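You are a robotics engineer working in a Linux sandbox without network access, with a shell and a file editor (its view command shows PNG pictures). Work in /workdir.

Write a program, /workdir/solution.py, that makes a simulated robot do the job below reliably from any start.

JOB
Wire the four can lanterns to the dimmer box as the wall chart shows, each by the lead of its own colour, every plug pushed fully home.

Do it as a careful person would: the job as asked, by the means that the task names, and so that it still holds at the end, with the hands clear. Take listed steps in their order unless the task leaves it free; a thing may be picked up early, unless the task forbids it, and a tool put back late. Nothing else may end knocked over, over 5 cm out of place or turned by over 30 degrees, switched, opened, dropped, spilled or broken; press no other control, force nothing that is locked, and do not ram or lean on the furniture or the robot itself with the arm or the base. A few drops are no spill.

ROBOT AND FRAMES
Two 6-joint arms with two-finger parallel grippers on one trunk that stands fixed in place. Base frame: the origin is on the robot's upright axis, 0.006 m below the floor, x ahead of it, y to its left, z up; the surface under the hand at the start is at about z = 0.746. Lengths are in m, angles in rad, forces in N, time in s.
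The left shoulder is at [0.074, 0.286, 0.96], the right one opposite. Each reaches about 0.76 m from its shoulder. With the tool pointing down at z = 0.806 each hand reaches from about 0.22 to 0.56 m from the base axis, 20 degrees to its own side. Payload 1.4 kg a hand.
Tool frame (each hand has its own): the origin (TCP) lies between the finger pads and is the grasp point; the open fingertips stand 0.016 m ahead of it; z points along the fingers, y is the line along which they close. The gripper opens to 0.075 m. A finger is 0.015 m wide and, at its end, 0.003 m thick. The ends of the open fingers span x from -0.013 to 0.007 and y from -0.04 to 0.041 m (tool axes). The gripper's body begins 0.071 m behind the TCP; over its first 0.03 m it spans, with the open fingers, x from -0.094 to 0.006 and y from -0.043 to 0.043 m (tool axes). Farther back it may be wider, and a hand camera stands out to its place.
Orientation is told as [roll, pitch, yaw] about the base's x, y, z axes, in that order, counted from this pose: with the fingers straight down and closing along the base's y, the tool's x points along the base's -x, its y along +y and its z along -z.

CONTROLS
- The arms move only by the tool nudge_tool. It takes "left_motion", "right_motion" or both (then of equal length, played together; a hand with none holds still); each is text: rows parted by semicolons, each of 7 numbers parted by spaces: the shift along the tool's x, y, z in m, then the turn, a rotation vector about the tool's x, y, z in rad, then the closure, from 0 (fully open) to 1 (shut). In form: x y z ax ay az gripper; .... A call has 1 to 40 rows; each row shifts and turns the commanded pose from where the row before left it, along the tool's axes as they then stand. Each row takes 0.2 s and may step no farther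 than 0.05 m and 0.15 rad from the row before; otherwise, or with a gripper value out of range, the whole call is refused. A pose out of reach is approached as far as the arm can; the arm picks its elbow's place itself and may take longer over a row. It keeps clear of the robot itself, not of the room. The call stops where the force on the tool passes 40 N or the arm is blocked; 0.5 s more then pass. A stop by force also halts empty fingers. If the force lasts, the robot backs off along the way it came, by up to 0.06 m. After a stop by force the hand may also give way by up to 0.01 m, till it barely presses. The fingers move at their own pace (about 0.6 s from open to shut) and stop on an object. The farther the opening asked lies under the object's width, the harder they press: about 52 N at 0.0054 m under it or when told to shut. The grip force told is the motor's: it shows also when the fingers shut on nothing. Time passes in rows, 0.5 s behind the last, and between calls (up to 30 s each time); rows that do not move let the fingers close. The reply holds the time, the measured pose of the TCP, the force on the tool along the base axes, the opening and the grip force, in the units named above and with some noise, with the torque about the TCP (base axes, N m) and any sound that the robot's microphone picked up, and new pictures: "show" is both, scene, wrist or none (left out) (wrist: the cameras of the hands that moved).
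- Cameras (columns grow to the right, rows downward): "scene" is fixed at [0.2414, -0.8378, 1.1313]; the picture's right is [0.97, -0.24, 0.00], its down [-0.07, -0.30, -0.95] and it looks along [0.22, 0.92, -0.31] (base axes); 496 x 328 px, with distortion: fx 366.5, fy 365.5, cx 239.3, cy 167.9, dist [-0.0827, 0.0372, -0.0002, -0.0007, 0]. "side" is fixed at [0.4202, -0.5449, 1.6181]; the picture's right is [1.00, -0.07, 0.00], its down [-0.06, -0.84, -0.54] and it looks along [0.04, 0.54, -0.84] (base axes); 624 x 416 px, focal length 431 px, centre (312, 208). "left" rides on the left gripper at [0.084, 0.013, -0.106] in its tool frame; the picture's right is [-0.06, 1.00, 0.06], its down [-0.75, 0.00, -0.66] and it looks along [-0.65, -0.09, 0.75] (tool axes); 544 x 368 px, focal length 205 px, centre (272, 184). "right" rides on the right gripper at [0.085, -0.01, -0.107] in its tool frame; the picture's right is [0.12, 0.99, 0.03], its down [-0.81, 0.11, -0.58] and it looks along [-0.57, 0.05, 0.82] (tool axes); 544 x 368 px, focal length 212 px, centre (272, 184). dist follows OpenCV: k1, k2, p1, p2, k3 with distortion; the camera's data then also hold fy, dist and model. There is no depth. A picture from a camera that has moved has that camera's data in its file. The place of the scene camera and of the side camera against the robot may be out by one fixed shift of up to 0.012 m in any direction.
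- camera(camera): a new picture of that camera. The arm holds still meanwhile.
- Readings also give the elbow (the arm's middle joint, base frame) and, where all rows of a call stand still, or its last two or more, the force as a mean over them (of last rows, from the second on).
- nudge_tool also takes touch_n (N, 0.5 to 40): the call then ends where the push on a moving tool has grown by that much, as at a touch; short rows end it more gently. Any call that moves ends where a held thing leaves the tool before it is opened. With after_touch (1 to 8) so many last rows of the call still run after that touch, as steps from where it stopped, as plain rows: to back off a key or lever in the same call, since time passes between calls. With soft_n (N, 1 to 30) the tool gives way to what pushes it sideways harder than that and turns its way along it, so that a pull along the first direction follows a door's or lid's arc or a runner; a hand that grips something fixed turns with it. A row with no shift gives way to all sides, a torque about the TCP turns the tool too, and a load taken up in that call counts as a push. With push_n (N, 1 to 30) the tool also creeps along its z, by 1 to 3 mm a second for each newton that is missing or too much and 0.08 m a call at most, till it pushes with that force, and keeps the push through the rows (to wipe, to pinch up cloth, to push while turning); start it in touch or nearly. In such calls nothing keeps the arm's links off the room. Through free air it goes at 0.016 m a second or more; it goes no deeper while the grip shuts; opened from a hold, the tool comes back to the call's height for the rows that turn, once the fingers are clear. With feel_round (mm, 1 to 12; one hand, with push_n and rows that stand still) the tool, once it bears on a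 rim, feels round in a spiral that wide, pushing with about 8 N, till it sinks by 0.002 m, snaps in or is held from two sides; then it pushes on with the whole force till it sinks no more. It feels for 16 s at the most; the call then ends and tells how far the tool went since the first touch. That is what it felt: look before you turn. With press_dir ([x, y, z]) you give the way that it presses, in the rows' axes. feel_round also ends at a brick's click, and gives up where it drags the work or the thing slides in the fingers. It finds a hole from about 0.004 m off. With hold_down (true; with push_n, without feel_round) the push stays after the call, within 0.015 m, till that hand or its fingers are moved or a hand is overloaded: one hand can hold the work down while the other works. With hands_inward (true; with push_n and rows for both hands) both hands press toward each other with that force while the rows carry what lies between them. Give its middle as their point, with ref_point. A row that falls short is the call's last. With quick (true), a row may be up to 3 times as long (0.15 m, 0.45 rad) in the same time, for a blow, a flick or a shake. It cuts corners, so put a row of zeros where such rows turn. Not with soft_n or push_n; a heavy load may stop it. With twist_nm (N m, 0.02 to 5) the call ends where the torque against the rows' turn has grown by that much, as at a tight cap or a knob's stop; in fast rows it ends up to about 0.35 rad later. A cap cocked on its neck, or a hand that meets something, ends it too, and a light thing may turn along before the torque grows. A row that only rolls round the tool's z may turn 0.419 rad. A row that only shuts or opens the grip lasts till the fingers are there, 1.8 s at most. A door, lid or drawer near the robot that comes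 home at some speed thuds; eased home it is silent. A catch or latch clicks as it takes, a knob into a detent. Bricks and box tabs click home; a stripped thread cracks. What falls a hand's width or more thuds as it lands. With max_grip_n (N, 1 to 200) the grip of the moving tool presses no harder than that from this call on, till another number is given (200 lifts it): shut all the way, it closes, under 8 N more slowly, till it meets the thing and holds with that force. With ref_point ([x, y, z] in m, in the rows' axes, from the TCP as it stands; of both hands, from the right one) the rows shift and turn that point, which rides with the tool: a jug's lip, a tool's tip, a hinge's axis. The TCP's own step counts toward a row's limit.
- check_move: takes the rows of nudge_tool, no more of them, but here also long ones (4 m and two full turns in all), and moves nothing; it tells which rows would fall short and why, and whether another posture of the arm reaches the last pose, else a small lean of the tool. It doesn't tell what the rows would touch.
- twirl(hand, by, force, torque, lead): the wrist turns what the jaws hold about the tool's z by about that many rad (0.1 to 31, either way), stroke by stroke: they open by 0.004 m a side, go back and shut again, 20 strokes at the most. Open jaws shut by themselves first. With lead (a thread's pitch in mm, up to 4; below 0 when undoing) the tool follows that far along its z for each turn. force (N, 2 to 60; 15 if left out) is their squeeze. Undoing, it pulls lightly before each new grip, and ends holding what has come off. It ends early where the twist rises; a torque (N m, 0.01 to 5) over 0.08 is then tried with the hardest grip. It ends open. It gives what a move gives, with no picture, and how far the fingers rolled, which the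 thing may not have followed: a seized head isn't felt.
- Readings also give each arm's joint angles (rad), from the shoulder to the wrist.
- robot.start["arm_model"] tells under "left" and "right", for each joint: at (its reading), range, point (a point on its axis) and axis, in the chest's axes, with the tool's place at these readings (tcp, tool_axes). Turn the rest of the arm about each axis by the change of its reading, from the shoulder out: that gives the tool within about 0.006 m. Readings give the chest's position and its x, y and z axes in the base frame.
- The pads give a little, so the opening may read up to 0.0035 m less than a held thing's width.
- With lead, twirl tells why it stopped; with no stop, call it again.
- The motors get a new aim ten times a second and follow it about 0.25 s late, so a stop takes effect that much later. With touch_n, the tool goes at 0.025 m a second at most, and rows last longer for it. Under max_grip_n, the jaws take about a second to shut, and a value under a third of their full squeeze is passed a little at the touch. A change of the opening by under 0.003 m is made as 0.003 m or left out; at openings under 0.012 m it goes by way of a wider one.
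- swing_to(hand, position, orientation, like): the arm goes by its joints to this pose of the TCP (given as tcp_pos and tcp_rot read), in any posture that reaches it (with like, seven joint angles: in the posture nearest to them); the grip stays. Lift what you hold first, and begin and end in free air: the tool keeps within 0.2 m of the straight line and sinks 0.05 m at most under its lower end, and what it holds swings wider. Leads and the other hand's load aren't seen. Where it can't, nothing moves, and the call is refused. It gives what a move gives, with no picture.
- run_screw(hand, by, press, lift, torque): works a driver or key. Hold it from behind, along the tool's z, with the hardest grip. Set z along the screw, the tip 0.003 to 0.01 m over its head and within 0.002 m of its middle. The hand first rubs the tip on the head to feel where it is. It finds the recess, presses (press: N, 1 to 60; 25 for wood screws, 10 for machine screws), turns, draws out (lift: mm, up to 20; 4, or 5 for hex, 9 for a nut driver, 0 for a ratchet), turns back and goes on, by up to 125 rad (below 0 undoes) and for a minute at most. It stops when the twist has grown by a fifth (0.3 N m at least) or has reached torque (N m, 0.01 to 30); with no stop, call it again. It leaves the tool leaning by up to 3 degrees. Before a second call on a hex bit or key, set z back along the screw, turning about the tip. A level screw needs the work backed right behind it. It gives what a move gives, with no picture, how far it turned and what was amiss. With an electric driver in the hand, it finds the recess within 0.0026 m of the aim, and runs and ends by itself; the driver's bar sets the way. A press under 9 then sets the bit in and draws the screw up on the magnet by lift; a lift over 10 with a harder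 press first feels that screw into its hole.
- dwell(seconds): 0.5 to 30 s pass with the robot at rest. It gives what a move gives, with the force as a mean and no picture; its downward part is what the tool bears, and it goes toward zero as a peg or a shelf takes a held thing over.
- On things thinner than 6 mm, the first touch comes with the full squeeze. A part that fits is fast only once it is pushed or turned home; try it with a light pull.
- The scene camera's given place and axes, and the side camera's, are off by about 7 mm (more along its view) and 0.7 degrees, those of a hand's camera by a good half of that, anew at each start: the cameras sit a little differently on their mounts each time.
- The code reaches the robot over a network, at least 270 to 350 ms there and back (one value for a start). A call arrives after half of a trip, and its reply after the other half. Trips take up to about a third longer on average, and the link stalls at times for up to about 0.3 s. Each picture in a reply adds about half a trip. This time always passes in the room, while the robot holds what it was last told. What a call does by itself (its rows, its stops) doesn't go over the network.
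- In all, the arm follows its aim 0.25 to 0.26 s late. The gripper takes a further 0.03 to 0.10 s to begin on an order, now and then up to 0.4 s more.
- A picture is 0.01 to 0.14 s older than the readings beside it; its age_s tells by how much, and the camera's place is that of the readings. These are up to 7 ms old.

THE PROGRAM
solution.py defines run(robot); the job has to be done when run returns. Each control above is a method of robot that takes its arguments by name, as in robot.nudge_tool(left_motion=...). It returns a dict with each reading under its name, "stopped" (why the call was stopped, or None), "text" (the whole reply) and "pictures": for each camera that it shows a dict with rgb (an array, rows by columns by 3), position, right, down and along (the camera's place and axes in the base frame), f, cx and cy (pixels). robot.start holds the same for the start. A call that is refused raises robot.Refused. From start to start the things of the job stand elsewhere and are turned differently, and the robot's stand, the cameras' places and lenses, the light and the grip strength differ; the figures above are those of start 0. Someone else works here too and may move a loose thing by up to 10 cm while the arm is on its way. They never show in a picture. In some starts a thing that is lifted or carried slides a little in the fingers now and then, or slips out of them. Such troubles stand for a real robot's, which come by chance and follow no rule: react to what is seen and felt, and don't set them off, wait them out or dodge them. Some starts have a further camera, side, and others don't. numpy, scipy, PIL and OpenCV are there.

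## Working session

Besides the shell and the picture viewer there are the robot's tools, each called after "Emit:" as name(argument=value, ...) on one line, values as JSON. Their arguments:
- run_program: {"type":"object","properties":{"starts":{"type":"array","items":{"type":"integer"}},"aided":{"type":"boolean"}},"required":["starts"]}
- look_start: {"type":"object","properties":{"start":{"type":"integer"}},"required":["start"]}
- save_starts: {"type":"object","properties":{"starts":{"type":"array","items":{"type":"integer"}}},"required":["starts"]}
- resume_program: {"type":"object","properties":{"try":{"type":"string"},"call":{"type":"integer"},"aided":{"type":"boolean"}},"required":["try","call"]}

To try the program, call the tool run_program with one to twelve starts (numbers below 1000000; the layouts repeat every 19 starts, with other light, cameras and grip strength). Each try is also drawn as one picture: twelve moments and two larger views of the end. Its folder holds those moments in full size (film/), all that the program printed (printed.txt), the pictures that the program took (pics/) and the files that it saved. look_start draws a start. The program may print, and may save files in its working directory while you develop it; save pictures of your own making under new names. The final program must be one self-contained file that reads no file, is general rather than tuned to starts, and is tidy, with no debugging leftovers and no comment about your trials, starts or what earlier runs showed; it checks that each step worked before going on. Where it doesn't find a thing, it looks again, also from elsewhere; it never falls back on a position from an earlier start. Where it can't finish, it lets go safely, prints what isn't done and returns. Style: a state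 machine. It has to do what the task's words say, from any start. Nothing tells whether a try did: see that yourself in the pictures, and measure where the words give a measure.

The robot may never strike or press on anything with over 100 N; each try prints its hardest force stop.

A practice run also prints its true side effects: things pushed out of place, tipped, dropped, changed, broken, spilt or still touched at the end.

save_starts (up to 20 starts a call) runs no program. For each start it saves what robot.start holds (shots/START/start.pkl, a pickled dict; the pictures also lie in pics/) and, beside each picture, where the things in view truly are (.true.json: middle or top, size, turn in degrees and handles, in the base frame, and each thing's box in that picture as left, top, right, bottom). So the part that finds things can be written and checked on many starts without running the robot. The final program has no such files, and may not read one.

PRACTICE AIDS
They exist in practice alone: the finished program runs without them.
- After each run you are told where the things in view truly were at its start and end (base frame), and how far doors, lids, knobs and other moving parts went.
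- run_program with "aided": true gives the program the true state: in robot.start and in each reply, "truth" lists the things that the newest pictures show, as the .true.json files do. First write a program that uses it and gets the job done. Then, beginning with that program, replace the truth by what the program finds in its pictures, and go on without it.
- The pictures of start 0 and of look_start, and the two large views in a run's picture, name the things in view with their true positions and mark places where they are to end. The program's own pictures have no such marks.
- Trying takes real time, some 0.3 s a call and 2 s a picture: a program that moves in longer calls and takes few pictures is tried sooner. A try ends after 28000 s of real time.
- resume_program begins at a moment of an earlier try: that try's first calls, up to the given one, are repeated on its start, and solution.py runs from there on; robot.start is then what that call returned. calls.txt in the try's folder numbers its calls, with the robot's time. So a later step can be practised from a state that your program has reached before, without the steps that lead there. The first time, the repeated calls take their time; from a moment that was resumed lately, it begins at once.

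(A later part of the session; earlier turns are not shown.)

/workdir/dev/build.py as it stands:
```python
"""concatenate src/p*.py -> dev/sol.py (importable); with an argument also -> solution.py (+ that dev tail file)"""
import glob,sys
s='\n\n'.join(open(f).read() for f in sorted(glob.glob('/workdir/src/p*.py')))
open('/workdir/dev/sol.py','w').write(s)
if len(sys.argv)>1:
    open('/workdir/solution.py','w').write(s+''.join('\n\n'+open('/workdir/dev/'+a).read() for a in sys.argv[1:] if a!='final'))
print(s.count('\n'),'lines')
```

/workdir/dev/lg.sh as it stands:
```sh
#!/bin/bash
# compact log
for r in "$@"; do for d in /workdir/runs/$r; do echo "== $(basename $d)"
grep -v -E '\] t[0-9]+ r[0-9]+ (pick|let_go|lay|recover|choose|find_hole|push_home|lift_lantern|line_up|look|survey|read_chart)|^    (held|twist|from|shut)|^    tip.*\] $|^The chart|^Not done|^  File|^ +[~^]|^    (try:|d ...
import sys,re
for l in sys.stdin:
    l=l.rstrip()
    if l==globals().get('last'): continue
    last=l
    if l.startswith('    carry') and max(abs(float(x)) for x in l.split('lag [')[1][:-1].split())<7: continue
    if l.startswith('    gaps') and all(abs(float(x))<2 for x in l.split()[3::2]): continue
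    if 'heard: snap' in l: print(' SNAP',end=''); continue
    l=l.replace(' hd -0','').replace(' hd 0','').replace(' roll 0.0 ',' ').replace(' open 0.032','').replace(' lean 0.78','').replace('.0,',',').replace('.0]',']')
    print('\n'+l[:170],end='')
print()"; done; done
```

```bash
cd /workdir/dev; time python3 t_survey.py
python3 build.py log.py
```

```text
0 tab 0.8 s 0.992 shift [-0.2 13.8] dev 9.5 yaw [1.2 1.5 2.1 1.7 1.2] plugs 8 11.7 3 t 12 trace 1.9 [402, 406, 402, 402] haven [] pin {'yellow': -3}
1 tab 0.5 s 1.004 shift [-5.2 -0.6] dev 0.8 yaw [-0.4 -0.2 -0.3  0.1 -0.6] plugs 8 1.2 3 t 12 trace 1.7 [409, 417, 417, 413] haven [] pin {}
2 tab 0.1 s 1.001 shift [-10.   11.8] dev 8.6 yaw [0.8 1.5 1.5 1.9 1.3] plugs 8 10.9 2 t 11 trace 1.8 [415, 419, 419, 423] haven [] pin {}
3 tab 4.0 s 0.986 shift [-7.5  3.6] dev 4.2 yaw [ 0.6  0.5  1.   0.3 -0. ] plugs 8 4.1 2 t 11 trace 1.7 [434, 434, 429, 434] haven [] pin {}
4 tab 0.0 s 0.996 shift [7.7 7.5] dev 5.0 yaw [1.  1.1 1.1 1.  1.3] plugs 8 6.5 3 t 12 trace 1.7 [428, 428, 420, 428] haven [65] pin {}
5 tab -3.4 s 1.003 shift [ 6.1 27.6] dev 12.5 yaw [3.2 2.4 2.4 2.6 2.2] plugs 8 17.8 5 t 12 trace 1.7 [417, 413, 417, 417] haven [40] pin {'yellow': -32}
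6 tab -1.3 s 0.996 shift [2.1 1.8] dev 3.4 yaw [-0.1  0.   0.1  0.4  0.2] plugs 8 3.4 2 t 11 trace 1.8 [401, 401, 398, 401] haven [] pin {}
7 tab 1.6 s 1.002 shift [-6.1 -0.6] dev 1.1 yaw [-0.6  0.5 -0.6 -0.4  0.1] plugs 8 2.4 3 t 12 trace 1.8 [431, 431, 427, 427] haven [] pin {}
8 tab 0.2 s 0.995 shift [  2.  -15.3] dev 10.0 yaw [-1.7 -1.7 -2.4 -1.6 -2.2] plugs 8 9.4 3 t 10 trace 1.6 [429, 429, 429, 429] haven [] pin {}
9 tab 3.9 s 0.989 shift [-4.1  4.2] dev 3.5 yaw [ 0.4  0.2 -0.4  0.2  0.7] plugs 8 5.5 3 t 12 trace 1.6 [422, 422, 422, 422] haven [] pin {}
10 tab -1.1 s 0.996 shift [20.9  5.4] dev 2.9 yaw [ 0.2  1.  -0.1  0.5] plugs 8 3.4 4 t 12 trace 1.6 [402, 402, 406, 398] haven [] pin {}
11 tab 0.2 s 1.001 shift [-8.1 13.1] dev 9.2 yaw [1.2 1.4 1.6 1.2 2.3] plugs 8 11.7 4 t 11 trace 1.7 [411, 411, 407, 407] haven [] pin {}
12 tab -0.7 s 1.011 shift [ -2.3 -21.7] dev 8.3 yaw [-2.3 -2.2 -2.1 -1.5 -1.2] plugs 8 14.3 4 t 11 trace 1.7 [400, 392, 400, 400] haven [] pin {}
13 tab 2.7 s 0.989 shift [-5.6  2.1] dev 3.1 yaw [-0.3  0.5  0.6  0.9  0.7] plugs 8 3.7 2 t 12 trace 1.7 [398, 402, 398, 402] haven [] pin {}
14 tab 1.1 s 0.997 shift [-3.6  7.1] dev 6.0 yaw [0.8 0.7 0.1 1.  0.8] plugs 8 8.4 3 t 11 trace 1.6 [399, 395, 395, 399] haven [] pin {}
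15 tab 1.2 s 0.997 shift [-14.6  -5.6] dev 3.3 yaw [-0.4 -1.1 -0.8 -0.7 -0.6] plugs 8 5.2 2 t 10 trace 1.7 [422, 422, 414, 418] haven [] pin {}
16 tab -0.8 s 1.005 shift [  0.4 -11.3] dev 8.2 yaw [-1.2 -2.2 -1.6 -1.4 -1. ] plugs 8 10.7 4 t 12 trace 1.7 [400, 388, 400, 396] haven [] pin {}
17 tab 4.9 s 0.992 shift [  8.9 -11.2] dev 7.6 yaw [-1.3 -1.5 -1.1 -1.4 -1.8] plugs 8 9.4 3 t 11 trace 1.6 [432, 428, 428, 428] haven [] pin {}
18 tab -0.6 s 0.990 shift [ 0.1 -7. ] dev 2.4 yaw [-0.8 -0.9 -0.8 -1.5 -1.1] plugs 8 6.0 4 t 11 trace 1.7 [432, 444, 432, 427] haven [83] pin {}
2153 lines
real	2m12.209s
user	3m59.249s
sys	0m6.184s
```

Emit:
run_program(starts=[383,389,393,395,397,380,386,394,396,384,385,398], aided=true)

```text
start 383: the program ran to its end; ended at 1797 s after 696 calls; force stops 0; side effects: none; picture: runs/051_start383/film.png
truly, at the start (base frame, m): green lead middle [0.206, -0.007, 0.738]; green plug middle [0.319, 0.179, 0.742], turned -64.0 degrees; green plug middle [0.202, -0.216, 0.742], turned -108.0 degrees; red lead middle [0.326, -0.125, 0.738]; red plug middle [0.318, 0.08, 0.742], turned -58.0 degrees; red plug middle [0.226, -0.309, 0.742], turned -90.0 degrees; blue lead middle [0.357, -0.004, 0.738]; blue plug middle [0.344, 0.222, 0.742], turned -136.0 degrees; blue plug middle [0.335, -0.232, 0.742], turned 4.0 degrees; yellow lead middle [0.36, -0.12, 0.738]; yellow plug middle [0.381, 0.108, 0.742], turned 159.0 degrees; yellow plug middle [0.333, -0.347, 0.742], turned -16.0 degrees; green can lantern middle [0.455, -0.264, 0.816], turned -67.0 degrees; yellow can lantern middle [0.499, 0.02, 0.816], turned -92.0 degrees; blue can lantern middle [0.42, -0.467, 0.816], turned -151.0 degrees; dimmer box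 middle [0.549, -0.129, 0.773], turned -87.0 degrees
truly, at the end (base frame, m): green lead middle [0.39, -0.214, 0.755]; green plug middle [0.487, -0.081, 0.773], turned -29.0 degrees; green plug middle [0.406, -0.285, 0.772], turned -169.0 degrees; red lead middle [0.422, 0.027, 0.768]; red plug middle [0.441, 0.213, 0.773], turned -103.0 degrees; red plug middle [0.489, -0.116, 0.773], turned 114.0 degrees; blue lead middle [0.405, -0.28, 0.763]; blue plug middle [0.491, -0.15, 0.772], turned 77.0 degrees; blue plug middle [0.395, -0.424, 0.772], turned -36.0 degrees; yellow lead middle [0.369, -0.112, 0.748]; yellow plug middle [0.445, 0.02, 0.772], turned -23.0 degrees; yellow plug middle [0.494, -0.186, 0.772], turned 99.0 degrees; blue can lantern middle [0.421, -0.47, 0.816], turned -150.0 degrees; green can lantern middle [0.455, -0.264, 0.816], turned -67.0 degrees; red can lantern middle [0.491, 0.194, 0.816], turned -112.0 degrees; dimmer box middle [0.55, -0.129, 0.773], turned -86.0 degrees
seated 8 errands 15 setbacks 3

start 389: the program ran to its end; ended at 1234 s after 481 calls; force stops 0; side effects: none; picture: runs/051_start389/film.png
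truly, at the start (base frame, m): green lead middle [0.397, 0.18, 0.739]; green plug middle [0.349, 0.398, 0.743], turned -66.0 degrees; green plug middle [0.489, -0.016, 0.743], turned -105.0 degrees; red lead middle [0.37, -0.127, 0.74]; red plug middle [0.291, 0.089, 0.743], turned -49.0 degrees; red plug middle [0.435, -0.347, 0.743], turned 136.0 degrees; blue lead middle [0.318, 0.064, 0.74]; blue plug middle [0.277, 0.279, 0.743], turned -72.0 degrees; blue plug middle [0.272, -0.154, 0.743], turned -136.0 degrees; yellow lead middle [0.372, -0.021, 0.741]; yellow plug middle [0.419, 0.182, 0.743], turned -151.0 degrees; yellow plug middle [0.361, -0.243, 0.743], turned -91.0 degrees; red can lantern middle [0.458, 0.257, 0.82], turned -53.0 degrees; green can lantern middle [0.538, -0.156, 0.82], turned -96.0 degrees; yellow can lantern middle [0.58, 0.171, 0.82], turned -110.0 degrees; dimmer box middle [0.571, 0.004, 0.775], turned -98.0 degrees
truly, at the end (base frame, m): green lead middle [0.395, -0.025, 0.751]; green plug middle [0.519, 0.066, 0.775], turned 25.0 degrees; green plug middle [0.483, -0.15, 0.775], turned 113.0 degrees; red lead middle [0.361, 0.087, 0.754]; red plug middle [0.415, 0.223, 0.775], turned 6.0 degrees; red plug middle [0.514, 0.03, 0.775], turned 128.0 degrees; blue lead middle [0.421, -0.147, 0.762]; blue plug middle [0.509, -0.006, 0.775], turned -102.0 degrees; blue plug middle [0.514, -0.3, 0.775], turned 97.0 degrees; yellow lead middle [0.408, 0.059, 0.752]; yellow plug middle [0.53, 0.174, 0.775], turned 89.0 degrees; yellow plug middle [0.504, -0.042, 0.775], turned 121.0 degrees; red can lantern middle [0.458, 0.256, 0.82], turned -52.0 degrees; blue can lantern middle [0.568, -0.293, 0.82], turned -83.0 degrees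; green can lantern middle [0.538, -0.156, 0.82], turned -96.0 degrees; yellow can lantern middle [0.584, 0.176, 0.82], turned -88.0 degrees
seated 8 errands 11 setbacks 0

start 393: the program ran to its end; ended at 1094 s after 426 calls; force stops 0; side effects: none; picture: runs/051_start393/film.png
truly, at the start (base frame, m): green lead middle [0.335, 0.11, 0.746]; green plug middle [0.367, 0.317, 0.748], turned -12.0 degrees; green plug middle [0.31, -0.085, 0.748], turned -101.0 degrees; red lead middle [0.379, -0.015, 0.745]; red plug middle [0.309, 0.186, 0.748], turned -33.0 degrees; red plug middle [0.328, -0.226, 0.748], turned -99.0 degrees; blue lead middle [0.396, -0.034, 0.746]; blue plug middle [0.405, 0.187, 0.748], turned -143.0 degrees; blue plug middle [0.433, -0.246, 0.748], turned -51.0 degrees; yellow lead middle [0.399, -0.136, 0.744]; yellow plug middle [0.436, 0.092, 0.748], turned -142.0 degrees; yellow plug middle [0.362, -0.363, 0.748], turned -105.0 degrees; green can lantern middle [0.51, -0.187, 0.829], turned -116.0 degrees; red can lantern middle [0.51, 0.295, 0.829], turned -33.0 degrees; blue can lantern middle [0.528, -0.387, 0.829], turned -121.0 degrees; dimmer box middle [0.629, -0.059, 0.782], turned -111.0 degrees
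truly, at the end (base frame, m): green lead middle [0.439, -0.026, 0.758]; green plug middle [0.59, 0.018, 0.782], turned 68.0 degrees; green plug middle [0.459, -0.162, 0.782], turned 99.0 degrees; red lead middle [0.452, 0.061, 0.761]; red plug middle [0.478, 0.248, 0.782], turned 18.0 degrees; red plug middle [0.576, -0.018, 0.782], turned 98.0 degrees; blue lead middle [0.447, -0.166, 0.756]; blue plug middle [0.563, -0.053, 0.782], turned -127.0 degrees; blue plug middle [0.479, -0.357, 0.782], turned 166.0 degrees; yellow lead middle [0.41, 0.007, 0.757]; yellow plug middle [0.479, 0.134, 0.781], turned 24.0 degrees; yellow plug middle [0.549, -0.088, 0.782], turned 165.0 degrees; blue can lantern middle [0.528, -0.387, 0.829], turned -121.0 degrees; red can lantern middle [0.509, 0.296, 0.829], turned -33.0 degrees; green can lantern middle [0.51, -0.187, 0.829], turned -116.0 degrees; yellow can lantern middle [0.536, 0.134, 0.829], turned -90.0 degrees
seated 8 errands 9 setbacks 0

start 395: the program ran to its end; ended at 1293 s after 516 calls; force stops 0; side effects: none; picture: runs/051_start395/film.png
truly, at the start (base frame, m): green lead middle [0.23, 0.078, 0.733]; green plug middle [0.217, 0.263, 0.736], turned 19.0 degrees; green plug middle [0.248, -0.118, 0.736], turned -106.0 degrees; red lead middle [0.311, -0.035, 0.734]; red plug middle [0.311, 0.193, 0.736], turned 144.0 degrees; red plug middle [0.324, -0.258, 0.736], turned 136.0 degrees; blue lead middle [0.341, -0.033, 0.735]; blue plug middle [0.397, 0.173, 0.736], turned -97.0 degrees; blue plug middle [0.254, -0.214, 0.737], turned -166.0 degrees; yellow lead middle [0.367, -0.043, 0.733]; yellow plug middle [0.426, 0.15, 0.736], turned -77.0 degrees; yellow plug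 middle [0.418, -0.259, 0.736], turned -62.0 degrees; dimmer box middle [0.497, -0.057, 0.768], turned -99.0 degrees; green can lantern middle [0.52, -0.229, 0.813], turned -99.0 degrees; blue can lantern middle [0.43, -0.351, 0.813], turned -90.0 degrees; yellow can lantern middle [0.552, 0.093, 0.813], turned -111.0 degrees
truly, at the end (base frame, m): green lead middle [0.348, -0.096, 0.747]; green plug middle [0.446, 0.007, 0.768], turned -6.0 degrees; green plug middle [0.466, -0.22, 0.768], turned 87.0 degrees; red lead middle [0.365, 0.098, 0.747]; red plug middle [0.482, 0.242, 0.768], turned 94.0 degrees; red plug middle [0.44, -0.028, 0.768], turned 143.0 degrees; blue lead middle [0.334, -0.22, 0.746]; blue plug middle [0.433, -0.064, 0.768], turned -17.0 degrees; blue plug middle [0.392, -0.373, 0.768], turned 135.0 degrees; yellow lead middle [0.364, 0.047, 0.747]; yellow plug middle [0.5, 0.112, 0.768], turned -20.0 degrees; yellow plug middle [0.428, -0.099, 0.768], turned 162.0 degrees; blue can lantern middle [0.442, -0.353, 0.813], turned -69.0 degrees; green can lantern middle [0.519, -0.229, 0.813], turned -99.0 degrees; red can lantern middle [0.536, 0.247, 0.813], turned -85.0 degrees
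seated 8 errands 13 setbacks 0

start 397: the program ran to its end; ended at 1071 s after 418 calls; force stops 0; side effects: none; picture: runs/051_start397/film.png
truly, at the start (base frame, m): green lead middle [0.23, -0.043, 0.743]; green plug middle [0.294, 0.13, 0.746], turned -86.0 degrees; green plug middle [0.309, -0.226, 0.746], turned -108.0 degrees; red lead middle [0.371, -0.186, 0.743]; red plug middle [0.392, 0.042, 0.746], turned -68.0 degrees; red plug middle [0.4, -0.393, 0.746], turned -93.0 degrees; blue lead middle [0.362, -0.056, 0.743]; blue plug middle [0.312, 0.16, 0.746], turned -127.0 degrees; blue plug middle [0.326, -0.275, 0.746], turned -79.0 degrees; yellow lead middle [0.421, -0.189, 0.743]; yellow plug middle [0.449, 0.032, 0.746], turned -58.0 degrees; yellow plug middle [0.465, -0.409, 0.746], turned 11.0 degrees; green can lantern middle [0.524, -0.225, 0.821], turned -148.0 degrees; yellow can lantern middle [0.553, 0.084, 0.821], turned -85.0 degrees; dimmer box middle [0.576, -0.082, 0.778], turned -57.0 degrees; red can lantern middle [0.603, 0.205, 0.821], turned -99.0 degrees
truly, at the end (base frame, m): green lead middle [0.436, -0.121, 0.76]; green plug middle [0.497, -0.067, 0.777], turned 22.0 degrees; green plug middle [0.547, -0.231, 0.777], turned -171.0 degrees; red lead middle [0.465, 0.04, 0.767]; red plug middle [0.55, 0.214, 0.778], turned -99.0 degrees; red plug middle [0.516, -0.097, 0.777], turned -170.0 degrees; blue lead middle [0.485, -0.167, 0.769]; blue plug middle [0.535, -0.128, 0.778], turned 123.0 degrees; blue plug middle [0.574, -0.324, 0.777], turned 40.0 degrees; yellow lead middle [0.435, -0.077, 0.755]; yellow plug middle [0.5, 0.077, 0.777], turned -41.0 degrees; yellow plug middle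 [0.553, -0.157, 0.777], turned 125.0 degrees; blue can lantern middle [0.608, -0.365, 0.821], turned -140.0 degrees; green can lantern middle [0.6, -0.24, 0.821], turned -100.0 degrees; red can lantern middle [0.603, 0.205, 0.821], turned -100.0 degrees
seated 8 errands 9 setbacks 0

start 380: the program ran to its end; ended at 1354 s after 537 calls; force stops 0; side effects: none; picture: runs/051_start380/film.png
truly, at the start (base frame, m): green lead middle [0.277, -0.073, 0.748]; green plug middle [0.262, 0.149, 0.752], turned -49.0 degrees; green plug middle [0.297, -0.294, 0.752], turned -118.0 degrees; red lead middle [0.292, 0.013, 0.75]; red plug middle [0.349, 0.225, 0.752], turned -158.0 degrees; red plug middle [0.368, -0.16, 0.752], turned 8.0 degrees; blue lead middle [0.484, 0.119, 0.748]; blue plug middle [0.502, 0.337, 0.752], turned -23.0 degrees; blue plug middle [0.438, -0.106, 0.752], turned 141.0 degrees; yellow lead middle [0.401, -0.141, 0.748]; yellow plug middle [0.326, 0.062, 0.752], turned -39.0 degrees; yellow plug middle [0.475, -0.346, 0.752], turned -41.0 degrees; red can lantern middle [0.428, 0.224, 0.832], turned -77.0 degrees; dimmer box middle [0.538, -0.063, 0.785], turned -66.0 degrees; yellow can lantern middle [0.543, 0.134, 0.832], turned -65.0 degrees; green can lantern middle [0.592, -0.215, 0.832], turned -52.0 degrees
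truly, at the end (base frame, m): green lead middle [0.411, -0.166, 0.763]; green plug middle [0.458, -0.038, 0.785], turned -43.0 degrees; green plug middle [0.547, -0.249, 0.785], turned 167.0 degrees; red lead middle [0.389, 0.028, 0.769]; red plug middle [0.39, 0.175, 0.785], turned 127.0 degrees; red plug middle [0.473, -0.071, 0.785], turned 163.0 degrees; blue lead middle [0.446, -0.177, 0.764]; blue plug middle [0.488, -0.105, 0.786], turned 134.0 degrees; blue plug middle [0.559, -0.334, 0.785], turned -143.0 degrees; yellow lead middle [0.435, -0.086, 0.762]; yellow plug middle [0.51, 0.094, 0.785], turned 138.0 degrees; yellow plug middle [0.504, -0.14, 0.785], turned 107.0 degrees; red can lantern middle [0.431, 0.214, 0.832], turned -46.0 degrees; blue can lantern middle [0.597, -0.376, 0.832], turned -139.0 degrees; yellow can lantern middle [0.549, 0.136, 0.832], turned -45.0 degrees; green can lantern middle [0.592, -0.215, 0.832], turned -53.0 degrees
seated 8 errands 11 setbacks 1

start 386: the program ran to its end; ended at 2690 s after 954 calls; force stops 0; side effects: none; picture: runs/051_start386/film.png
truly, at the start (base frame, m): green lead middle [0.29, -0.053, 0.746]; green plug middle [0.339, 0.138, 0.75], turned -106.0 degrees; green plug middle [0.32, -0.241, 0.75], turned -69.0 degrees; red lead middle [0.388, 0.053, 0.746]; red plug middle [0.425, 0.265, 0.75], turned -137.0 degrees; red plug middle [0.355, -0.16, 0.75], turned -45.0 degrees; blue lead middle [0.432, 0.016, 0.746]; blue plug middle [0.495, 0.233, 0.75], turned 115.0 degrees; blue plug middle [0.413, -0.213, 0.75], turned 133.0 degrees; yellow lead middle [0.493, -0.074, 0.746]; yellow plug middle [0.502, 0.155, 0.75], turned -133.0 degrees; yellow plug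 middle [0.448, -0.28, 0.75], turned -91.0 degrees; green can lantern middle [0.565, -0.185, 0.83], turned -44.0 degrees; red can lantern middle [0.546, 0.333, 0.83], turned -103.0 degrees; blue can lantern middle [0.541, -0.346, 0.83], turned -116.0 degrees; dimmer box middle [0.636, 0.012, 0.783], turned -26.0 degrees
truly, at the end (base frame, m): green lead middle [0.481, -0.15, 0.763]; green plug middle [0.558, -0.019, 0.782], turned 23.0 degrees; green plug middle [0.603, -0.239, 0.783], turned 133.0 degrees; red lead middle [0.494, 0.102, 0.771]; red plug middle [0.506, 0.294, 0.783], turned -28.0 degrees; red plug middle [0.592, -0.035, 0.783], turned 7.0 degrees; blue lead middle [0.476, -0.147, 0.768]; blue plug middle [0.625, -0.052, 0.783], turned -14.0 degrees; blue plug middle [0.491, -0.314, 0.783], turned 115.0 degrees; yellow lead middle [0.542, 0.015, 0.768]; yellow plug middle [0.512, 0.186, 0.783], turned -31.0 degrees; yellow plug middle [0.659, -0.069, 0.783], turned 148.0 degrees; blue can lantern middle [0.54, -0.344, 0.83], turned -122.0 degrees; red can lantern middle [0.562, 0.303, 0.83], turned -81.0 degrees; yellow can lantern middle [0.569, 0.187, 0.83], turned -89.0 degrees; green can lantern middle [0.654, -0.265, 0.83], turned -117.0 degrees
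seated 8 errands 17 setbacks 4

start 394: the program ran to its end; ended at 993 s after 395 calls; force stops 0; side effects: none; picture: runs/051_start394/film.png
truly, at the start (base frame, m): green lead middle [0.239, -0.019, 0.744]; green plug middle [0.257, 0.198, 0.748], turned -139.0 degrees; green plug middle [0.288, -0.228, 0.748], turned -46.0 degrees; red lead middle [0.377, -0.225, 0.744]; red plug middle [0.423, -0.001, 0.748], turned -98.0 degrees; red plug middle [0.311, -0.441, 0.748], turned -74.0 degrees; blue lead middle [0.371, -0.035, 0.744]; blue plug middle [0.321, 0.174, 0.748], turned -101.0 degrees; blue plug middle [0.34, -0.247, 0.748], turned -136.0 degrees; yellow lead middle [0.407, -0.13, 0.744]; yellow plug middle [0.419, 0.1, 0.748], turned -77.0 degrees; yellow plug middle [0.396, -0.36, 0.748], turned 108.0 degrees; green can lantern middle [0.552, -0.281, 0.828], turned -120.0 degrees; red can lantern middle [0.474, 0.215, 0.828], turned -74.0 degrees; dimmer box middle [0.543, -0.083, 0.781], turned -48.0 degrees; blue can lantern middle [0.539, -0.405, 0.828], turned -105.0 degrees
truly, at the end (base frame, m): green lead middle [0.391, -0.166, 0.763]; green plug middle [0.459, -0.084, 0.781], turned -42.0 degrees; green plug middle [0.502, -0.253, 0.781], turned 75.0 degrees; red lead middle [0.401, 0.019, 0.767]; red plug middle [0.483, -0.111, 0.781], turned -50.0 degrees; red plug middle [0.418, 0.199, 0.781], turned -78.0 degrees; blue lead middle [0.443, -0.219, 0.773]; blue plug middle [0.51, -0.14, 0.781], turned -35.0 degrees; blue plug middle [0.484, -0.39, 0.781], turned 74.0 degrees; yellow lead middle [0.443, -0.065, 0.764]; yellow plug middle [0.494, 0.108, 0.781], turned 77.0 degrees; yellow plug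 middle [0.534, -0.168, 0.781], turned 132.0 degrees; blue can lantern middle [0.539, -0.405, 0.828], turned -105.0 degrees; red can lantern middle [0.473, 0.215, 0.828], turned -74.0 degrees; green can lantern middle [0.552, -0.281, 0.828], turned -120.0 degrees
seated 8 errands 8 setbacks 0

start 396: the program ran to its end; ended at 1222 s after 478 calls; force stops 0; side effects: none; picture: runs/051_start396/film.png
truly, at the start (base frame, m): green lead middle [0.301, 0.067, 0.747]; green plug middle [0.27, 0.281, 0.751], turned -40.0 degrees; green plug middle [0.286, -0.139, 0.751], turned -151.0 degrees; red lead middle [0.386, -0.017, 0.747]; red plug middle [0.388, 0.208, 0.751], turned -63.0 degrees; red plug middle [0.3, -0.211, 0.751], turned -89.0 degrees; blue lead middle [0.428, 0.121, 0.749]; blue plug middle [0.439, 0.33, 0.751], turned -17.0 degrees; blue plug middle [0.457, -0.085, 0.752], turned -68.0 degrees; yellow lead middle [0.433, -0.034, 0.749]; yellow plug middle [0.44, 0.148, 0.751], turned 137.0 degrees; yellow plug middle [0.433, -0.209, 0.751], turned -65.0 degrees; yellow can lantern middle [0.534, 0.203, 0.832], turned -95.0 degrees; green can lantern middle [0.515, -0.117, 0.832], turned -94.0 degrees; dimmer box middle [0.58, 0.042, 0.785], turned -62.0 degrees; red can lantern middle [0.566, 0.367, 0.832], turned -99.0 degrees
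truly, at the end (base frame, m): green lead middle [0.411, 0.008, 0.761]; green plug middle [0.497, 0.063, 0.785], turned -46.0 degrees; green plug middle [0.463, -0.143, 0.785], turned 89.0 degrees; red lead middle [0.452, 0.191, 0.771]; red plug middle [0.509, 0.375, 0.784], turned 82.0 degrees; red plug middle [0.515, 0.03, 0.785], turned 121.0 degrees; blue lead middle [0.508, -0.162, 0.758]; blue plug middle [0.533, -0.004, 0.784], turned 20.0 degrees; blue plug middle [0.648, -0.22, 0.785], turned 153.0 degrees; yellow lead middle [0.425, 0.053, 0.766]; yellow plug middle [0.477, 0.208, 0.785], turned -95.0 degrees; yellow plug middle [0.551, -0.037, 0.785], turned 119.0 degrees; red can lantern middle [0.565, 0.367, 0.832], turned -98.0 degrees; green can lantern middle [0.52, -0.149, 0.832], turned -96.0 degrees; yellow can lantern middle [0.534, 0.203, 0.832], turned -95.0 degrees
seated 8 errands 11 setbacks 0

start 384: the program ran to its end; ended at 2053 s after 775 calls; force stops 0; side effects: none; picture: runs/051_start384/film.png
truly, at the start (base frame, m): green lead middle [0.356, -0.007, 0.745]; green plug middle [0.336, 0.206, 0.748], turned -68.0 degrees; green plug middle [0.397, -0.213, 0.748], turned -41.0 degrees; red lead middle [0.406, -0.07, 0.745]; red plug middle [0.493, 0.126, 0.748], turned -138.0 degrees; red plug middle [0.319, -0.274, 0.748], turned -87.0 degrees; blue lead middle [0.471, -0.007, 0.744]; blue plug middle [0.442, 0.221, 0.748], turned 169.0 degrees; blue plug middle [0.5, -0.234, 0.748], turned -84.0 degrees; yellow lead middle [0.486, -0.195, 0.744]; yellow plug middle [0.532, 0.029, 0.748], turned 73.0 degrees; yellow plug middle [0.442, -0.421, 0.748], turned 177.0 degrees; dimmer box middle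 [0.528, -0.107, 0.782], turned -100.0 degrees; blue can lantern middle [0.535, -0.443, 0.823], turned -101.0 degrees; green can lantern middle [0.602, -0.301, 0.823], turned -92.0 degrees; red can lantern middle [0.599, 0.177, 0.823], turned -96.0 degrees
truly, at the end (base frame, m): green lead middle [0.497, -0.142, 0.758]; green plug middle [0.608, -0.026, 0.779], turned 24.0 degrees; green plug middle [0.549, -0.3, 0.779], turned 145.0 degrees; red lead middle [0.477, 0.042, 0.757]; red plug middle [0.546, 0.184, 0.779], turned -12.0 degrees; red plug middle [0.582, -0.05, 0.779], turned 42.0 degrees; blue lead middle [0.474, -0.206, 0.759]; blue plug middle [0.556, -0.074, 0.779], turned -25.0 degrees; blue plug middle [0.498, -0.412, 0.78], turned -77.0 degrees; yellow lead middle [0.502, -0.041, 0.756]; yellow plug middle [0.604, 0.039, 0.779], turned -96.0 degrees; yellow plug middle [0.529, -0.097, 0.78], turned 37.0 degrees; blue can lantern middle [0.542, -0.443, 0.823], turned -125.0 degrees; green can lantern middle [0.602, -0.302, 0.823], turned -92.0 degrees; red can lantern middle [0.599, 0.177, 0.823], turned -97.0 degrees
seated 8 errands 17 setbacks 1

start 385: the program ran to its end; ended at 1509 s after 583 calls; force stops 0; side effects: none; picture: runs/051_start385/film.png
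truly, at the start (base frame, m): green lead middle [0.233, -0.012, 0.749]; green plug middle [0.251, 0.195, 0.753], turned -71.0 degrees; green plug middle [0.263, -0.228, 0.753], turned 82.0 degrees; red lead middle [0.336, -0.114, 0.749]; red plug middle [0.292, 0.093, 0.753], turned -71.0 degrees; red plug middle [0.325, -0.324, 0.753], turned -124.0 degrees; blue lead middle [0.465, 0.033, 0.749]; blue plug middle [0.449, 0.262, 0.753], turned 95.0 degrees; blue plug middle [0.48, -0.196, 0.753], turned 89.0 degrees; yellow lead middle [0.402, -0.2, 0.749]; yellow plug middle [0.412, 0.011, 0.753], turned 177.0 degrees; yellow plug middle [0.503, -0.386, 0.753], turned 51.0 degrees; yellow can lantern middle [0.472, 0.16, 0.831], turned -85.0 degrees; dimmer box middle [0.514, -0.042, 0.785], turned -86.0 degrees; blue can lantern middle [0.521, -0.285, 0.829], turned -32.0 degrees; red can lantern middle [0.613, 0.106, 0.829], turned -47.0 degrees
truly, at the end (base frame, m): green lead middle [0.443, -0.109, 0.766]; green plug middle [0.471, 0.008, 0.785], turned -37.0 degrees; green plug middle [0.616, -0.191, 0.785], turned 107.0 degrees; red lead middle [0.471, 0.034, 0.768]; red plug middle [0.596, 0.14, 0.784], turned -142.0 degrees; red plug middle [0.474, -0.028, 0.784], turned 143.0 degrees; blue lead middle [0.404, -0.22, 0.759]; blue plug middle [0.477, -0.063, 0.784], turned -86.0 degrees; blue plug middle [0.49, -0.331, 0.785], turned -151.0 degrees; yellow lead middle [0.34, 0.023, 0.764]; yellow plug middle [0.36, 0.192, 0.784], turned 4.0 degrees; yellow plug middle [0.48, -0.1, 0.784], turned 130.0 degrees; yellow can lantern middle [0.372, 0.246, 0.829], turned -12.0 degrees; blue can lantern middle [0.52, -0.285, 0.829], turned -33.0 degrees
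seated 8 errands 14 setbacks 1

start 398: the program ran to its end; ended at 1483 s after 557 calls; force stops 0; side effects: none; picture: runs/051_start398/film.png
truly, at the start (base frame, m): green lead middle [0.297, -0.048, 0.734]; green plug middle [0.327, 0.172, 0.737], turned -35.0 degrees; green plug middle [0.247, -0.247, 0.737], turned 163.0 degrees; red lead middle [0.311, -0.172, 0.734]; red plug middle [0.397, -0.015, 0.737], turned 154.0 degrees; red plug middle [0.304, -0.391, 0.737], turned -28.0 degrees; blue lead middle [0.401, -0.072, 0.734]; blue plug middle [0.377, 0.119, 0.737], turned -120.0 degrees; blue plug middle [0.396, -0.279, 0.737], turned -26.0 degrees; yellow lead middle [0.48, -0.096, 0.734]; yellow plug middle [0.539, 0.118, 0.737], turned -119.0 degrees; yellow plug middle [0.419, -0.313, 0.737], turned -52.0 degrees; dimmer box middle [0.51, -0.106, 0.77], turned -100.0 degrees; yellow can lantern middle [0.569, 0.04, 0.812], turned -98.0 degrees; blue can lantern middle [0.542, -0.278, 0.812], turned -74.0 degrees; green can lantern middle [0.637, -0.151, 0.812], turned -23.0 degrees
truly, at the end (base frame, m): green lead middle [0.39, -0.029, 0.747]; green plug middle [0.456, 0.1, 0.768], turned 3.0 degrees; green plug middle [0.507, -0.053, 0.768], turned 118.0 degrees; red lead middle [0.465, -0.219, 0.747]; red plug middle [0.501, -0.087, 0.768], turned -42.0 degrees; red plug middle [0.61, -0.328, 0.768], turned -90.0 degrees; blue lead middle [0.391, -0.192, 0.745]; blue plug middle [0.494, -0.121, 0.768], turned -26.0 degrees; blue plug middle [0.491, -0.294, 0.768], turned 179.0 degrees; yellow lead middle [0.398, -0.064, 0.75]; yellow plug middle [0.517, 0.047, 0.769], turned -153.0 degrees; yellow plug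 middle [0.487, -0.156, 0.768], turned 140.0 degrees; blue can lantern middle [0.542, -0.278, 0.812], turned -73.0 degrees; green can lantern middle [0.476, 0.149, 0.812], turned -22.0 degrees; red can lantern middle [0.663, -0.328, 0.812], turned -89.0 degrees
seated 8 errands 13 setbacks 1
```

```bash
cd /workdir/dev; cp -r ../src ../src_051; python3 judge.py '051*'; ./lg.sh 051_start383 051_start386 051_start384 051_start380 051_start385 051_start398
```

```text
380  gB 0.5/1.2 rL 0.5/1.7 rB 0.3/1.0 bL 0.5/2.0 bB 0.4/0.6 gL 0.3/0.7 yB 0.0/0.7 yL 1.2/0.9 ['red 10/31']
383  gB -0.1/1.4 bB 0.7/1.2 yL 1.2/0.4 yB 0.3/0.6 rB 0.4/1.2 rL 0.6/1.3 bL 0.0/1.3 gL 0.5/0.9 []
384  gB 0.5/3.9 gL -0.4/0.4 yB 0.6/3.0 bB -0.4/2.4 rL -0.0/1.2 rB 0.0/3.6 yL 1.0/3.1 bL 0.3/2.3 ['blue 7/-24', 'dimmer 82/-38', 'yellow 110/-2']
385  yL 0.8/0.5 gB 0.0/1.0 rB 0.2/0.7 yB 0.5/0.1 bL 0.4/-0.8 bB 0.3/0.7 gL 0.7/1.8 rL 0.3/0.8 ['yellow 132/73', 'red 19/-95', 'green 43/50']
386  bB 0.9/1.1 rL 0.3/-0.2 gB 0.6/0.2 gL 0.8/0.4 yL 0.6/-0.4 rB 0.1/0.2 bL 1.0/0.3 yB 1.3/0.2 ['red 34/22', 'green 120/-73']
389  yL -0.1/-0.4 gL 1.2/0.5 gB 0.2/0.4 yB 0.0/-0.3 rL 0.1/0.2 rB 0.1/0.4 bB 0.1/0.4 bL 0.3/0.7 ['yellow 6/22']
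393  yL 0.2/0.4 yB -0.1/0.9 rB -0.2/0.8 bL 0.7/-0.1 bB -0.6/0.6 rL 0.4/0.6 gL 0.0/1.8 gB -0.4/0.3 []
394  gB 0.5/0.5 gL 0.5/-0.7 bB 0.1/-0.3 rL 0.5/0.8 rB 0.7/-0.1 yB 1.0/-0.2 bL 0.2/0.6 yL -0.2/1.5 []
395  yL 0.3/-0.1 yB -0.6/0.3 rB -0.1/0.5 rL 0.1/0.6 gB 0.1/0.4 gL -0.4/0.8 bB 0.6/0.5 bL -0.3/-0.1 ['blue 12/21']
396  bL 0.5/-0.2 gL 0.5/0.9 yB 0.0/1.0 bB 0.4/0.8 gB 0.8/0.6 rB 0.4/0.9 rL -0.2/1.5 yL 0.5/0.1 ['green 32/-2']
397  gL 0.6/-1.1 gB -0.4/0.4 yL 0.2/0.1 bB -0.3/-0.1 rB -0.6/0.9 rL 0.6/0.2 yB -0.2/0.1 bL 0.1/2.4 ['green 77/48']
398  rB -0.1/1.1 gL 0.1/0.9 rL 0.2/0.7 bL 0.6/0.4 gB 0.5/1.2 yB 0.5/0.8 bB 0.3/0.8 yL 0.8/2.5 ['green 340/1', 'red 302/0', 'dimmer 47/-1']
== 051_start383

 => 58 right green plug [311 179] 54 -> gB cost 1.10 SNAP
 => 99 right blue plug [337 222] 110 -> bB cost 1.24 SNAP
 => 143 right yellow plug [374 107] 84 -> yL cost 1.21 SNAP
 => 184 right yellow plug [ 324 -367] -101 -> yB cost 0.61 roll -0.25 open 0.034 skew [0.  0.  0.2] SNAP
 => 226 right red plug [ 218 -312] -145 -> ([280, -440], -96) cost 3.01 lean 0.35 hd 180 open 0.034 skew [0.  0.  0.4]
 => 254 right red plug [ 286 -443] -96 -> rB cost 1.80 SNAP
 => 298 right red plug [301  51] 131 -> ([400, 120], 60) cost 2.13 lean 0.50
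 => 326 left red plug [403 113] 70 -> rL cost 0.69 open 0.034 skew [ 0.   0.  -0.2] SNAP
 => 370 left blue plug [ 294 -125] -153 -> ([260, 60], 133) cost 2.10 lean 0.20 hd 180 open 0.021
 => 401 right blue plug [262  62] 135 -> bL cost 0.74
    tip [424] [ 0.9  8.2 -5.6] MISS
    tip [436] [ 1.6  8.4 -3.8] MISS
    tip [448] [ 1.4  5.9 -5.6] MISS
BACK_OFF: the blue plug does not find its socket
LAY: something holds the right hand back
   ! 466 heard: thud
    plugs 6 b of gb
    plugs 12  of gb
 => 489 right blue piece [ 367 -229] -71 -> ([260, -160], -51) cost 2.73 lean 0.20 hd 180
LAY: something holds the right hand back
    plugs 6 b of gb
    plugs 12 b of gb
 => 532 right blue plug [ 335 -283] 110 -> bL cost 1.29 lean 0.70 open 0.034 skew [ 0.   0.  -0.4] SNAP
    plugs 6  of g
    plugs 12  of g
 => 593 right green piece [ 272 -170] 180 -> ([380, -140], -177) cost 4.73 lean 0.10 hd 180
 => 620 right green plug [ 177 -148] -135 -> ([240, 0], 110) cost 2.17 lean 0.35 hd 180 open 0.021 skew [-0.3  0.   0. ]
 => 651 right green plug [245   1] 111 -> gL cost 0.52 SNAP
[694] t1794 r2849 finish
All four lanterns are wired.
== 051_start386

 => 72 right green lantern [ 567 -182] 46 -> ([667, -252], -26) cost 6.78 lean 1.00 open 0.075
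    carry [80] lag [-6.6  1.3 -8.8]
    update 6 ['green [-13.5   0.7] 0'] False
 => 112 left red lantern [545 333] -13 -> ([575, 303], 11) cost 1.52 lean 0.80 hd -30 open 0.075
    update 6 ['red [-13.   4.] -1'] False
 => 152 right blue plug [495 234] 60 -> bB cost 1.11 lean 0.86
    tip [174] [ -1.    9.9 -21.9] MISS
    tip [187] [ -1.4   9.5 -22.3] MISS SNAP
 => 235 left red plug [425 265] 109 -> rL cost 1.51 open 0.034 skew [ 0.   0.  -0.4] SNAP
    gaps 6 bB 0.9 rL 2.1
 => 294 right green plug [340 138] 43 -> gB cost 1.20 SNAP
    gaps 6 bB 0.4 rL 2.2 gB 0.7
 => 347 right green plug [ 320 -269] -87 -> gL cost 0.39 open 0.034 skew [0.  0.  0.2] SNAP
 => 401 right yellow plug [501 158] 90 -> yL cost 1.56 roll 0.5 open 0.021 skew [-0.3  0.   0. ]
LINE_UP: the yellow lantern does not show its socket
 => 456 left yellow plug [463 200] 59 -> yL cost 0.94 SNAP
 => 511 left red plug [348 -99] -104 -> ([480, -40], -9) cost 2.17 lean 0.50 open 0.021
    gaps 6 bB 2.3 rL 1.9 gB 0.9 gL 0.5 yL -0.4
 => 553 right red plug [477 -35] -27 -> rB cost 0.05 SNAP
    gaps 6 bB 0.6 rL 2.3 gB 0.9 gL 0.6 yL -0.5 rB 1.0
 => 609 right blue plug [ 417 -251] -51 -> bL cost 2.13 open 0.021 SNAP
 => 661 right yellow piece [ 462 -171] -90 -> ([340, -120], -42) cost 2.58 lean 0.20
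LAY: something holds the right hand back
    gaps 6 bB 1.1 rL 2.0 gB 0.3 gL 0.9 yL -0.7 rB 1.5 bL 0.6
 => 705 right yellow piece [ 453 -128] -73 -> ([300, -60], -35) cost 2.86 lean 0.20 open 0.021
LAY: something holds the right hand back
    update 6 ['blue [-2.7  2. ] -6'] False
 => 748 right yellow plug [ 369 -107] 170 -> ([520, -160], -51) cost 1.81 lean 0.20 hd 180
 => 794 right yellow plug [ 514 -151] -88 -> yB cost 0.31 roll -0.25 open 0.034 skew [0.  0.  0.2]
PICK: the yellow plug lies the other way round
    gaps 6 bB 0.4 rL 2.4 gB 0.9 gL 0.7 yL -0.2 rB -0.1 bL 0.6
 => 827 right yellow plug [ 515 -151] -87 -> yB cost 0.82 roll -0.25 open 0.034 skew [0.  0.  0.2]
    gaps 6 bB 1.6 rL 2.0 gB 0.7 gL 0.5 yL 0.2 rB 2.4 bL 0.5 yB inf
    gaps 12 bB 0.4 rL 0.1 gB 0.0 gL 0.6 yL -0.2 rB 0.0 bL 0.4 yB inf
 => 888 right yellow plug [ 655 -104] 31 -> yB cost -0.08 roll -0.25
    tip [905] [  6.   11.8 -20.7] MISS SNAP
    gaps 6 bB 1.2 rL 2.2 gB 0.2 gL 0.2 yL -0.3 rB 0.8 bL 0.7 yB 0.5
[952] t2687 r3364 finish
All four lanterns are wired.
== 051_start384

 => 58 right yellow lantern [690 -67] -6 -> ([645, 33], -6) cost 1.78 lean 1.00 hd 30 open 0.075
    carry [66] lag [-2.5  7.3  4.5]
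 => 84 right dimmer box [ 534 -101] -9 -> ([605, -113], -9) cost -0.88 lean 0.88 open 0.075
[84] t213 r221 shove_box
    update 6 ['box [33.7 -6.5] 1'] False
 => 121 right dimmer box [ 568 -108] -8 -> ([619, -115], -8) cost -0.88 lean 0.88 open 0.075
[121] t321 r322 shove_box
    update 6 ['box [19.1 -3.2] 0'] False
 => 161 right dimmer box [ 588 -111] -8 -> ([631, -118], -8) cost -0.88 lean 0.88 open 0.075
[161] t428 r416 shove_box
 => 184 right green plug [339 208] 66 -> gB cost 1.13
    tip [204] [ 11.  -11.6 -16.3] MISS
    tip [217] [ 12.1 -12.1 -17.1] MISS SNAP
    update 6 ['box [ 8.4 -4. ] -6'] True
 => 251 right green plug [ 410 -232] -68 -> gL cost 0.44 SNAP
 => 293 right yellow plug [ 459 -409] -106 -> yB cost 0.95 SNAP
    update 6 ['box [ 6.2 -3.5] 3'] True
 => 335 right blue plug [448 193] 98 -> bB cost 1.30 lean 0.86
    tip [358] [  6.5  -9.3 -18.3] MISS
    tip [371] [  6.5 -11.9 -12.9] MISS SNAP
    update 6 ['box [12.  -5.4] -1'] True
    gaps 6 gB 2.4 gL -0.2 yB 1.7 bB 1.4
 => 406 left red plug [507 140] 81 -> rL cost 1.08 open 0.034 skew [ 0.   0.  -0.2] SNAP
    gaps 6 gB 1.5 gL -0.2 yB 2.4 bB 1.7 rL 1.1
 => 454 left red plug [ 397 -193] -127 -> rB cost 0.73 lean 0.86 open 0.021 skew [0.3 0.  0. ] SNAP
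    gaps 6 gB 2.0 gL -0.1 yB 2.5 bB 1.7 rL 1.0 rB 1.8
 => 496 left yellow plug [544   6] 113 -> ([340, 120], 172) cost 1.97 lean 0.50 hd 180
LAY: something holds the left hand back
    update 6 ['box [-4.1  4.5] -7'] False
    gaps 6 gB 3.3 gL -0.2 yB 2.5 bB 2.4 rL 1.2 rB 2.4
    gaps 12 gB 2.1 gL 0.2 yB 1.9 bB 1.7 rL 0.8 rB 1.8
 => 538 right yellow plug [494   5] 136 -> ([320, 140], 166) cost 1.52 lean 0.50 hd 180
    update 6 ['box [-14.1  29.1] -25'] False
    gaps 6 gB -0.6 gL 0.1 yB 3.8 bB 3.2 rL 1.1 rB 5.1
    gaps 12 gB 1.4 gL 0.2 yB 2.1 bB 1.8 rL 0.7 rB 1.9
 => 580 right blue lantern [ 548 -437] -10 -> ([548, -422], -34) cost 0.99 lean 0.80 hd -30 open 0.075
    gaps 6 gB 4.3 gL 0.4 yB 2.6 bB 2.3 rL 1.5 rB 3.2
 => 606 right yellow plug [320 136] 156 -> yL cost 0.43 roll 0.25 open 0.034 skew [ 0.   0.  -0.2] SNAP
    update 6 ['yellow [19.9  2.7] 1'] False
    gaps 6 gB 3.0 gL -0.0 yB 2.5 bB 2.0 rL 1.2 rB 3.1 yL 3.0
    gaps 12 gB 2.2 gL 0.3 yB 1.9 bB 1.3 rL 0.8 rB 1.4 yL 1.0
 => 664 right blue plug [ 544 -176] -90 -> ([420, -420], -118) cost 2.86 lean 0.50 hd 180 open 0.021 skew [0.3 0.  0. ]
    gaps 6 gB 3.6 gL 0.1 yB 3.0 bB 2.6 rL 1.2 rB 4.3 yL 3.5
 => 693 right blue plug [ 430 -378] -120 -> bL cost 0.77 lean 0.70 open 0.034 skew [0.  0.  0.2]
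    update 6 ['blue [  9. -13.] 2'] False
    gaps 6 gB 3.9 gL 0.2 yB 2.4 bB 1.9 rL 1.1 rB 3.8 yL 2.8 bL 3.4
    gaps 12 gB 1.8 gL 0.1 yB 1.8 bB 1.4 rL 0.7 rB 1.4 yL 1.5 bL 2.1
 => 749 right blue plug [ 510 -408] -32 -> bL cost 0.41 lean 0.86 open 0.022
[749] t1988 r2977 regrip SNAP
    gaps 6 gB 3.9 gL 0.4 yB 3.0 bB 2.4 rL 1.2 rB 3.6 yL 3.1 bL 2.3
[773] t2050 r3050 finish
All four lanterns are wired.
== 051_start380

 => 58 right green plug [258 153] 105 -> gB cost 1.13 SNAP
 => 96 right red plug [342 234] 59 -> rL cost 0.90 roll 0.25 SNAP
 => 134 right blue plug [441 -94] -98 -> ([440, -280], -89) cost 1.28 lean 0.50 hd 180
    update 6 ['yellow [ -3.  -42.9] 50'] False
 => 176 left yellow lantern [535 104] 77 -> ([550, 134], 53) cost 1.33 lean 0.80 hd -45 open 0.075
    update 6 ['yellow [-10.6   2. ] 0'] True
 => 202 right red plug [ 370 -149] -26 -> rB cost 0.01 SNAP
 => 242 right blue plug [ 439 -280] -88 -> bL cost 0.68 SNAP
 => 284 right blue plug [464 110] 63 -> bB cost 0.30 lean 0.70 SNAP
 => 324 right green plug [ 310 -301] -45 -> gL cost 0.79 open 0.034 skew [ 0.   0.  -0.2] SNAP
    gaps 6 gB 1.0 rL 1.1 rB 0.6 bL 2.8 bB 0.4 gL 0.8
 => 366 right yellow plug [ 484 -336] -88 -> yB cost 1.01 open 0.034 skew [0.  0.  0.2] SNAP
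 => 407 right yellow plug [313  98] 103 -> yL cost 0.90 roll -0.25 open 0.021
    carry [417] lag [-7.1 11.4 -3. ]
    tip [424] [ -6.1  11.  -15.4] MISS
    carry [428] lag [-5.7  8.  -1. ]
    tip [435] [ -7.7  12.8 -18.3] MISS
    tip [446] [ -8.2   8.  -18.6] MISS
BACK_OFF: the yellow plug does not find its socket
    update 6 ['red [ 0.3 -6.5] 30'] False
    gaps 6 gB 1.6 rL 1.4 rB 1.2 bL 2.2 bB 0.9 gL 0.7 yB 0.6
 => 485 right yellow plug [400 127] 81 -> yL cost 0.77 roll -0.25 open 0.021
    tip [502] [ 7.6  5.8 -4.4] MISS SNAP
    update 6 ['yellow [ 3.1 10.9] -3'] True
    gaps 6 gB 1.2 rL 1.7 rB 1.0 bL 2.0 bB 0.6 gL 0.7 yB 0.7 yL 0.9
[535] t1351 r2146 finish
All four lanterns are wired.
== 051_start385

 => 58 left red lantern [614 129] 45 -> ([629, 129], -51) cost 12.85 lean 1.00 hd -15 open 0.075
 => 84 right green lantern [ 663 -133] -54 -> ([678, -178], -6) cost 5.17 lean 1.15 hd 60 open 0.075
 => 110 left yellow lantern [469 178] 7 -> ([369, 248], 79) cost 2.66 lean 0.80 hd -45 open 0.075
LIFT_LANTERN: the left arm stopped: stopped in row 6 (left hand): the held thing left the tool; the commanded pose is now the measured one
    update 6 ['yellow [-6.1  2. ] -0'] True
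 => 150 left yellow lantern [463 180] 7 -> ([363, 250], 79) cost 3.18 lean 0.80 hd -45 open 0.075
 => 176 left dimmer box [519 -22] 7 -> ([559, -18], 7) cost -0.88 lean 0.88 open 0.075
[176] t469 r451 shove_box
    update 6 ['box [18.4  2.8] 1'] False
 => 217 right yellow plug [417  26] 81 -> yL cost 0.23 SNAP
 => 259 right green plug [250 205] 123 -> gB cost 1.06 SNAP
 => 301 right red plug [ 340 -316] -67 -> rB cost 1.08 SNAP
 => 341 right yellow plug [ 451 -220] -69 -> yB cost 0.63 SNAP
 => 380 right blue plug [ 492 -177] -85 -> bL cost 1.44 open 0.034 skew [0.  0.  0.4] SNAP
 => 427 right blue plug [387 -11] 80 -> bB cost 0.85 open 0.021 SNAP
 => 467 right green plug [ 277 -225] -63 -> gL cost 0.92 open 0.021 skew [-0.3  0.   0. ] SNAP
 => 508 right red plug [347  80] 140 -> ([260, -120], -124) cost 1.63 lean 0.20 hd 180
 => 540 left red plug [ 258 -125] -123 -> rL cost 0.54 SNAP
    update 6 ['red [ 2.9 -5.7] 1'] True
[581] t1506 r1973 finish
All four lanterns are wired.
== 051_start398

 => 58 right green lantern [ 635 -158] 67 -> ([475, 142], 67) cost 10.64 lean 0.80 hd -45 open 0.075
    carry [66] lag [3.2 2.8 8.9]
    update 6 ['green [-2.5 -6.3] -0'] True
 => 84 right red lantern [675 -34] -0 -> ([660, -334], 0) cost 3.27 lean 1.00 hd 45 open 0.075
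 => 110 left dimmer box [ 508 -111] -11 -> ([571, -123], -11) cost -0.88 lean 0.88 open 0.075
[110] t297 r305 shove_box
    update 6 ['box [40.9 -7.7] -0'] False
 => 151 left red plug [398 -19] 2 -> rB cost 1.01 SNAP
 => 188 right green plug [330 168] 82 -> gL cost 0.69 SNAP
 => 227 left green plug [ 240 -265] -140 -> gB cost 0.69 open 0.021 skew [0.3 0.  0. ]
PICK: the fingers do not get astride the green plug
 => 264 right red plug [ 301 -392] -87 -> rL cost 1.16 roll 0.75 SNAP
    update 6 ['blue [-0.6 -0.6] -6'] True
 => 308 right blue plug [ 394 -283] -76 -> bL cost 1.11
    update 1 ['blue [-2.  -0.1] 5'] SNAP
 => 350 left green plug [ 240 -265] -140 -> gB cost 1.31 open 0.021 skew [0.3 0.  0. ] SNAP
 => 392 right yellow plug [ 417 -316] -110 -> yB cost 1.58 open 0.034 skew [0.  0.  0.2] SNAP
 => 432 right blue plug [379  80] 91 -> bB cost 0.27 SNAP
    update 6 ['blue [ 0.4 -0.8] -7'] False
    plugs 6  of y
    update 12 ['blue [ 0.1 -0.1] 8'] False
 => 488 right yellow piece [498  -9] 53 -> ([400, -100], 60) cost 3.81 lean 0.50 open 0.021
 => 516 left yellow plug [499  36] 29 -> yL cost -0.07 roll 0.25 SNAP
    gaps 6 rB 1.1 gL 0.9 rL 0.7 bL 0.4 gB 1.2 yB 0.8 bB 0.8 yL 2.5
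[555] t1480 r1849 finish
All four lanterns are wired.
```

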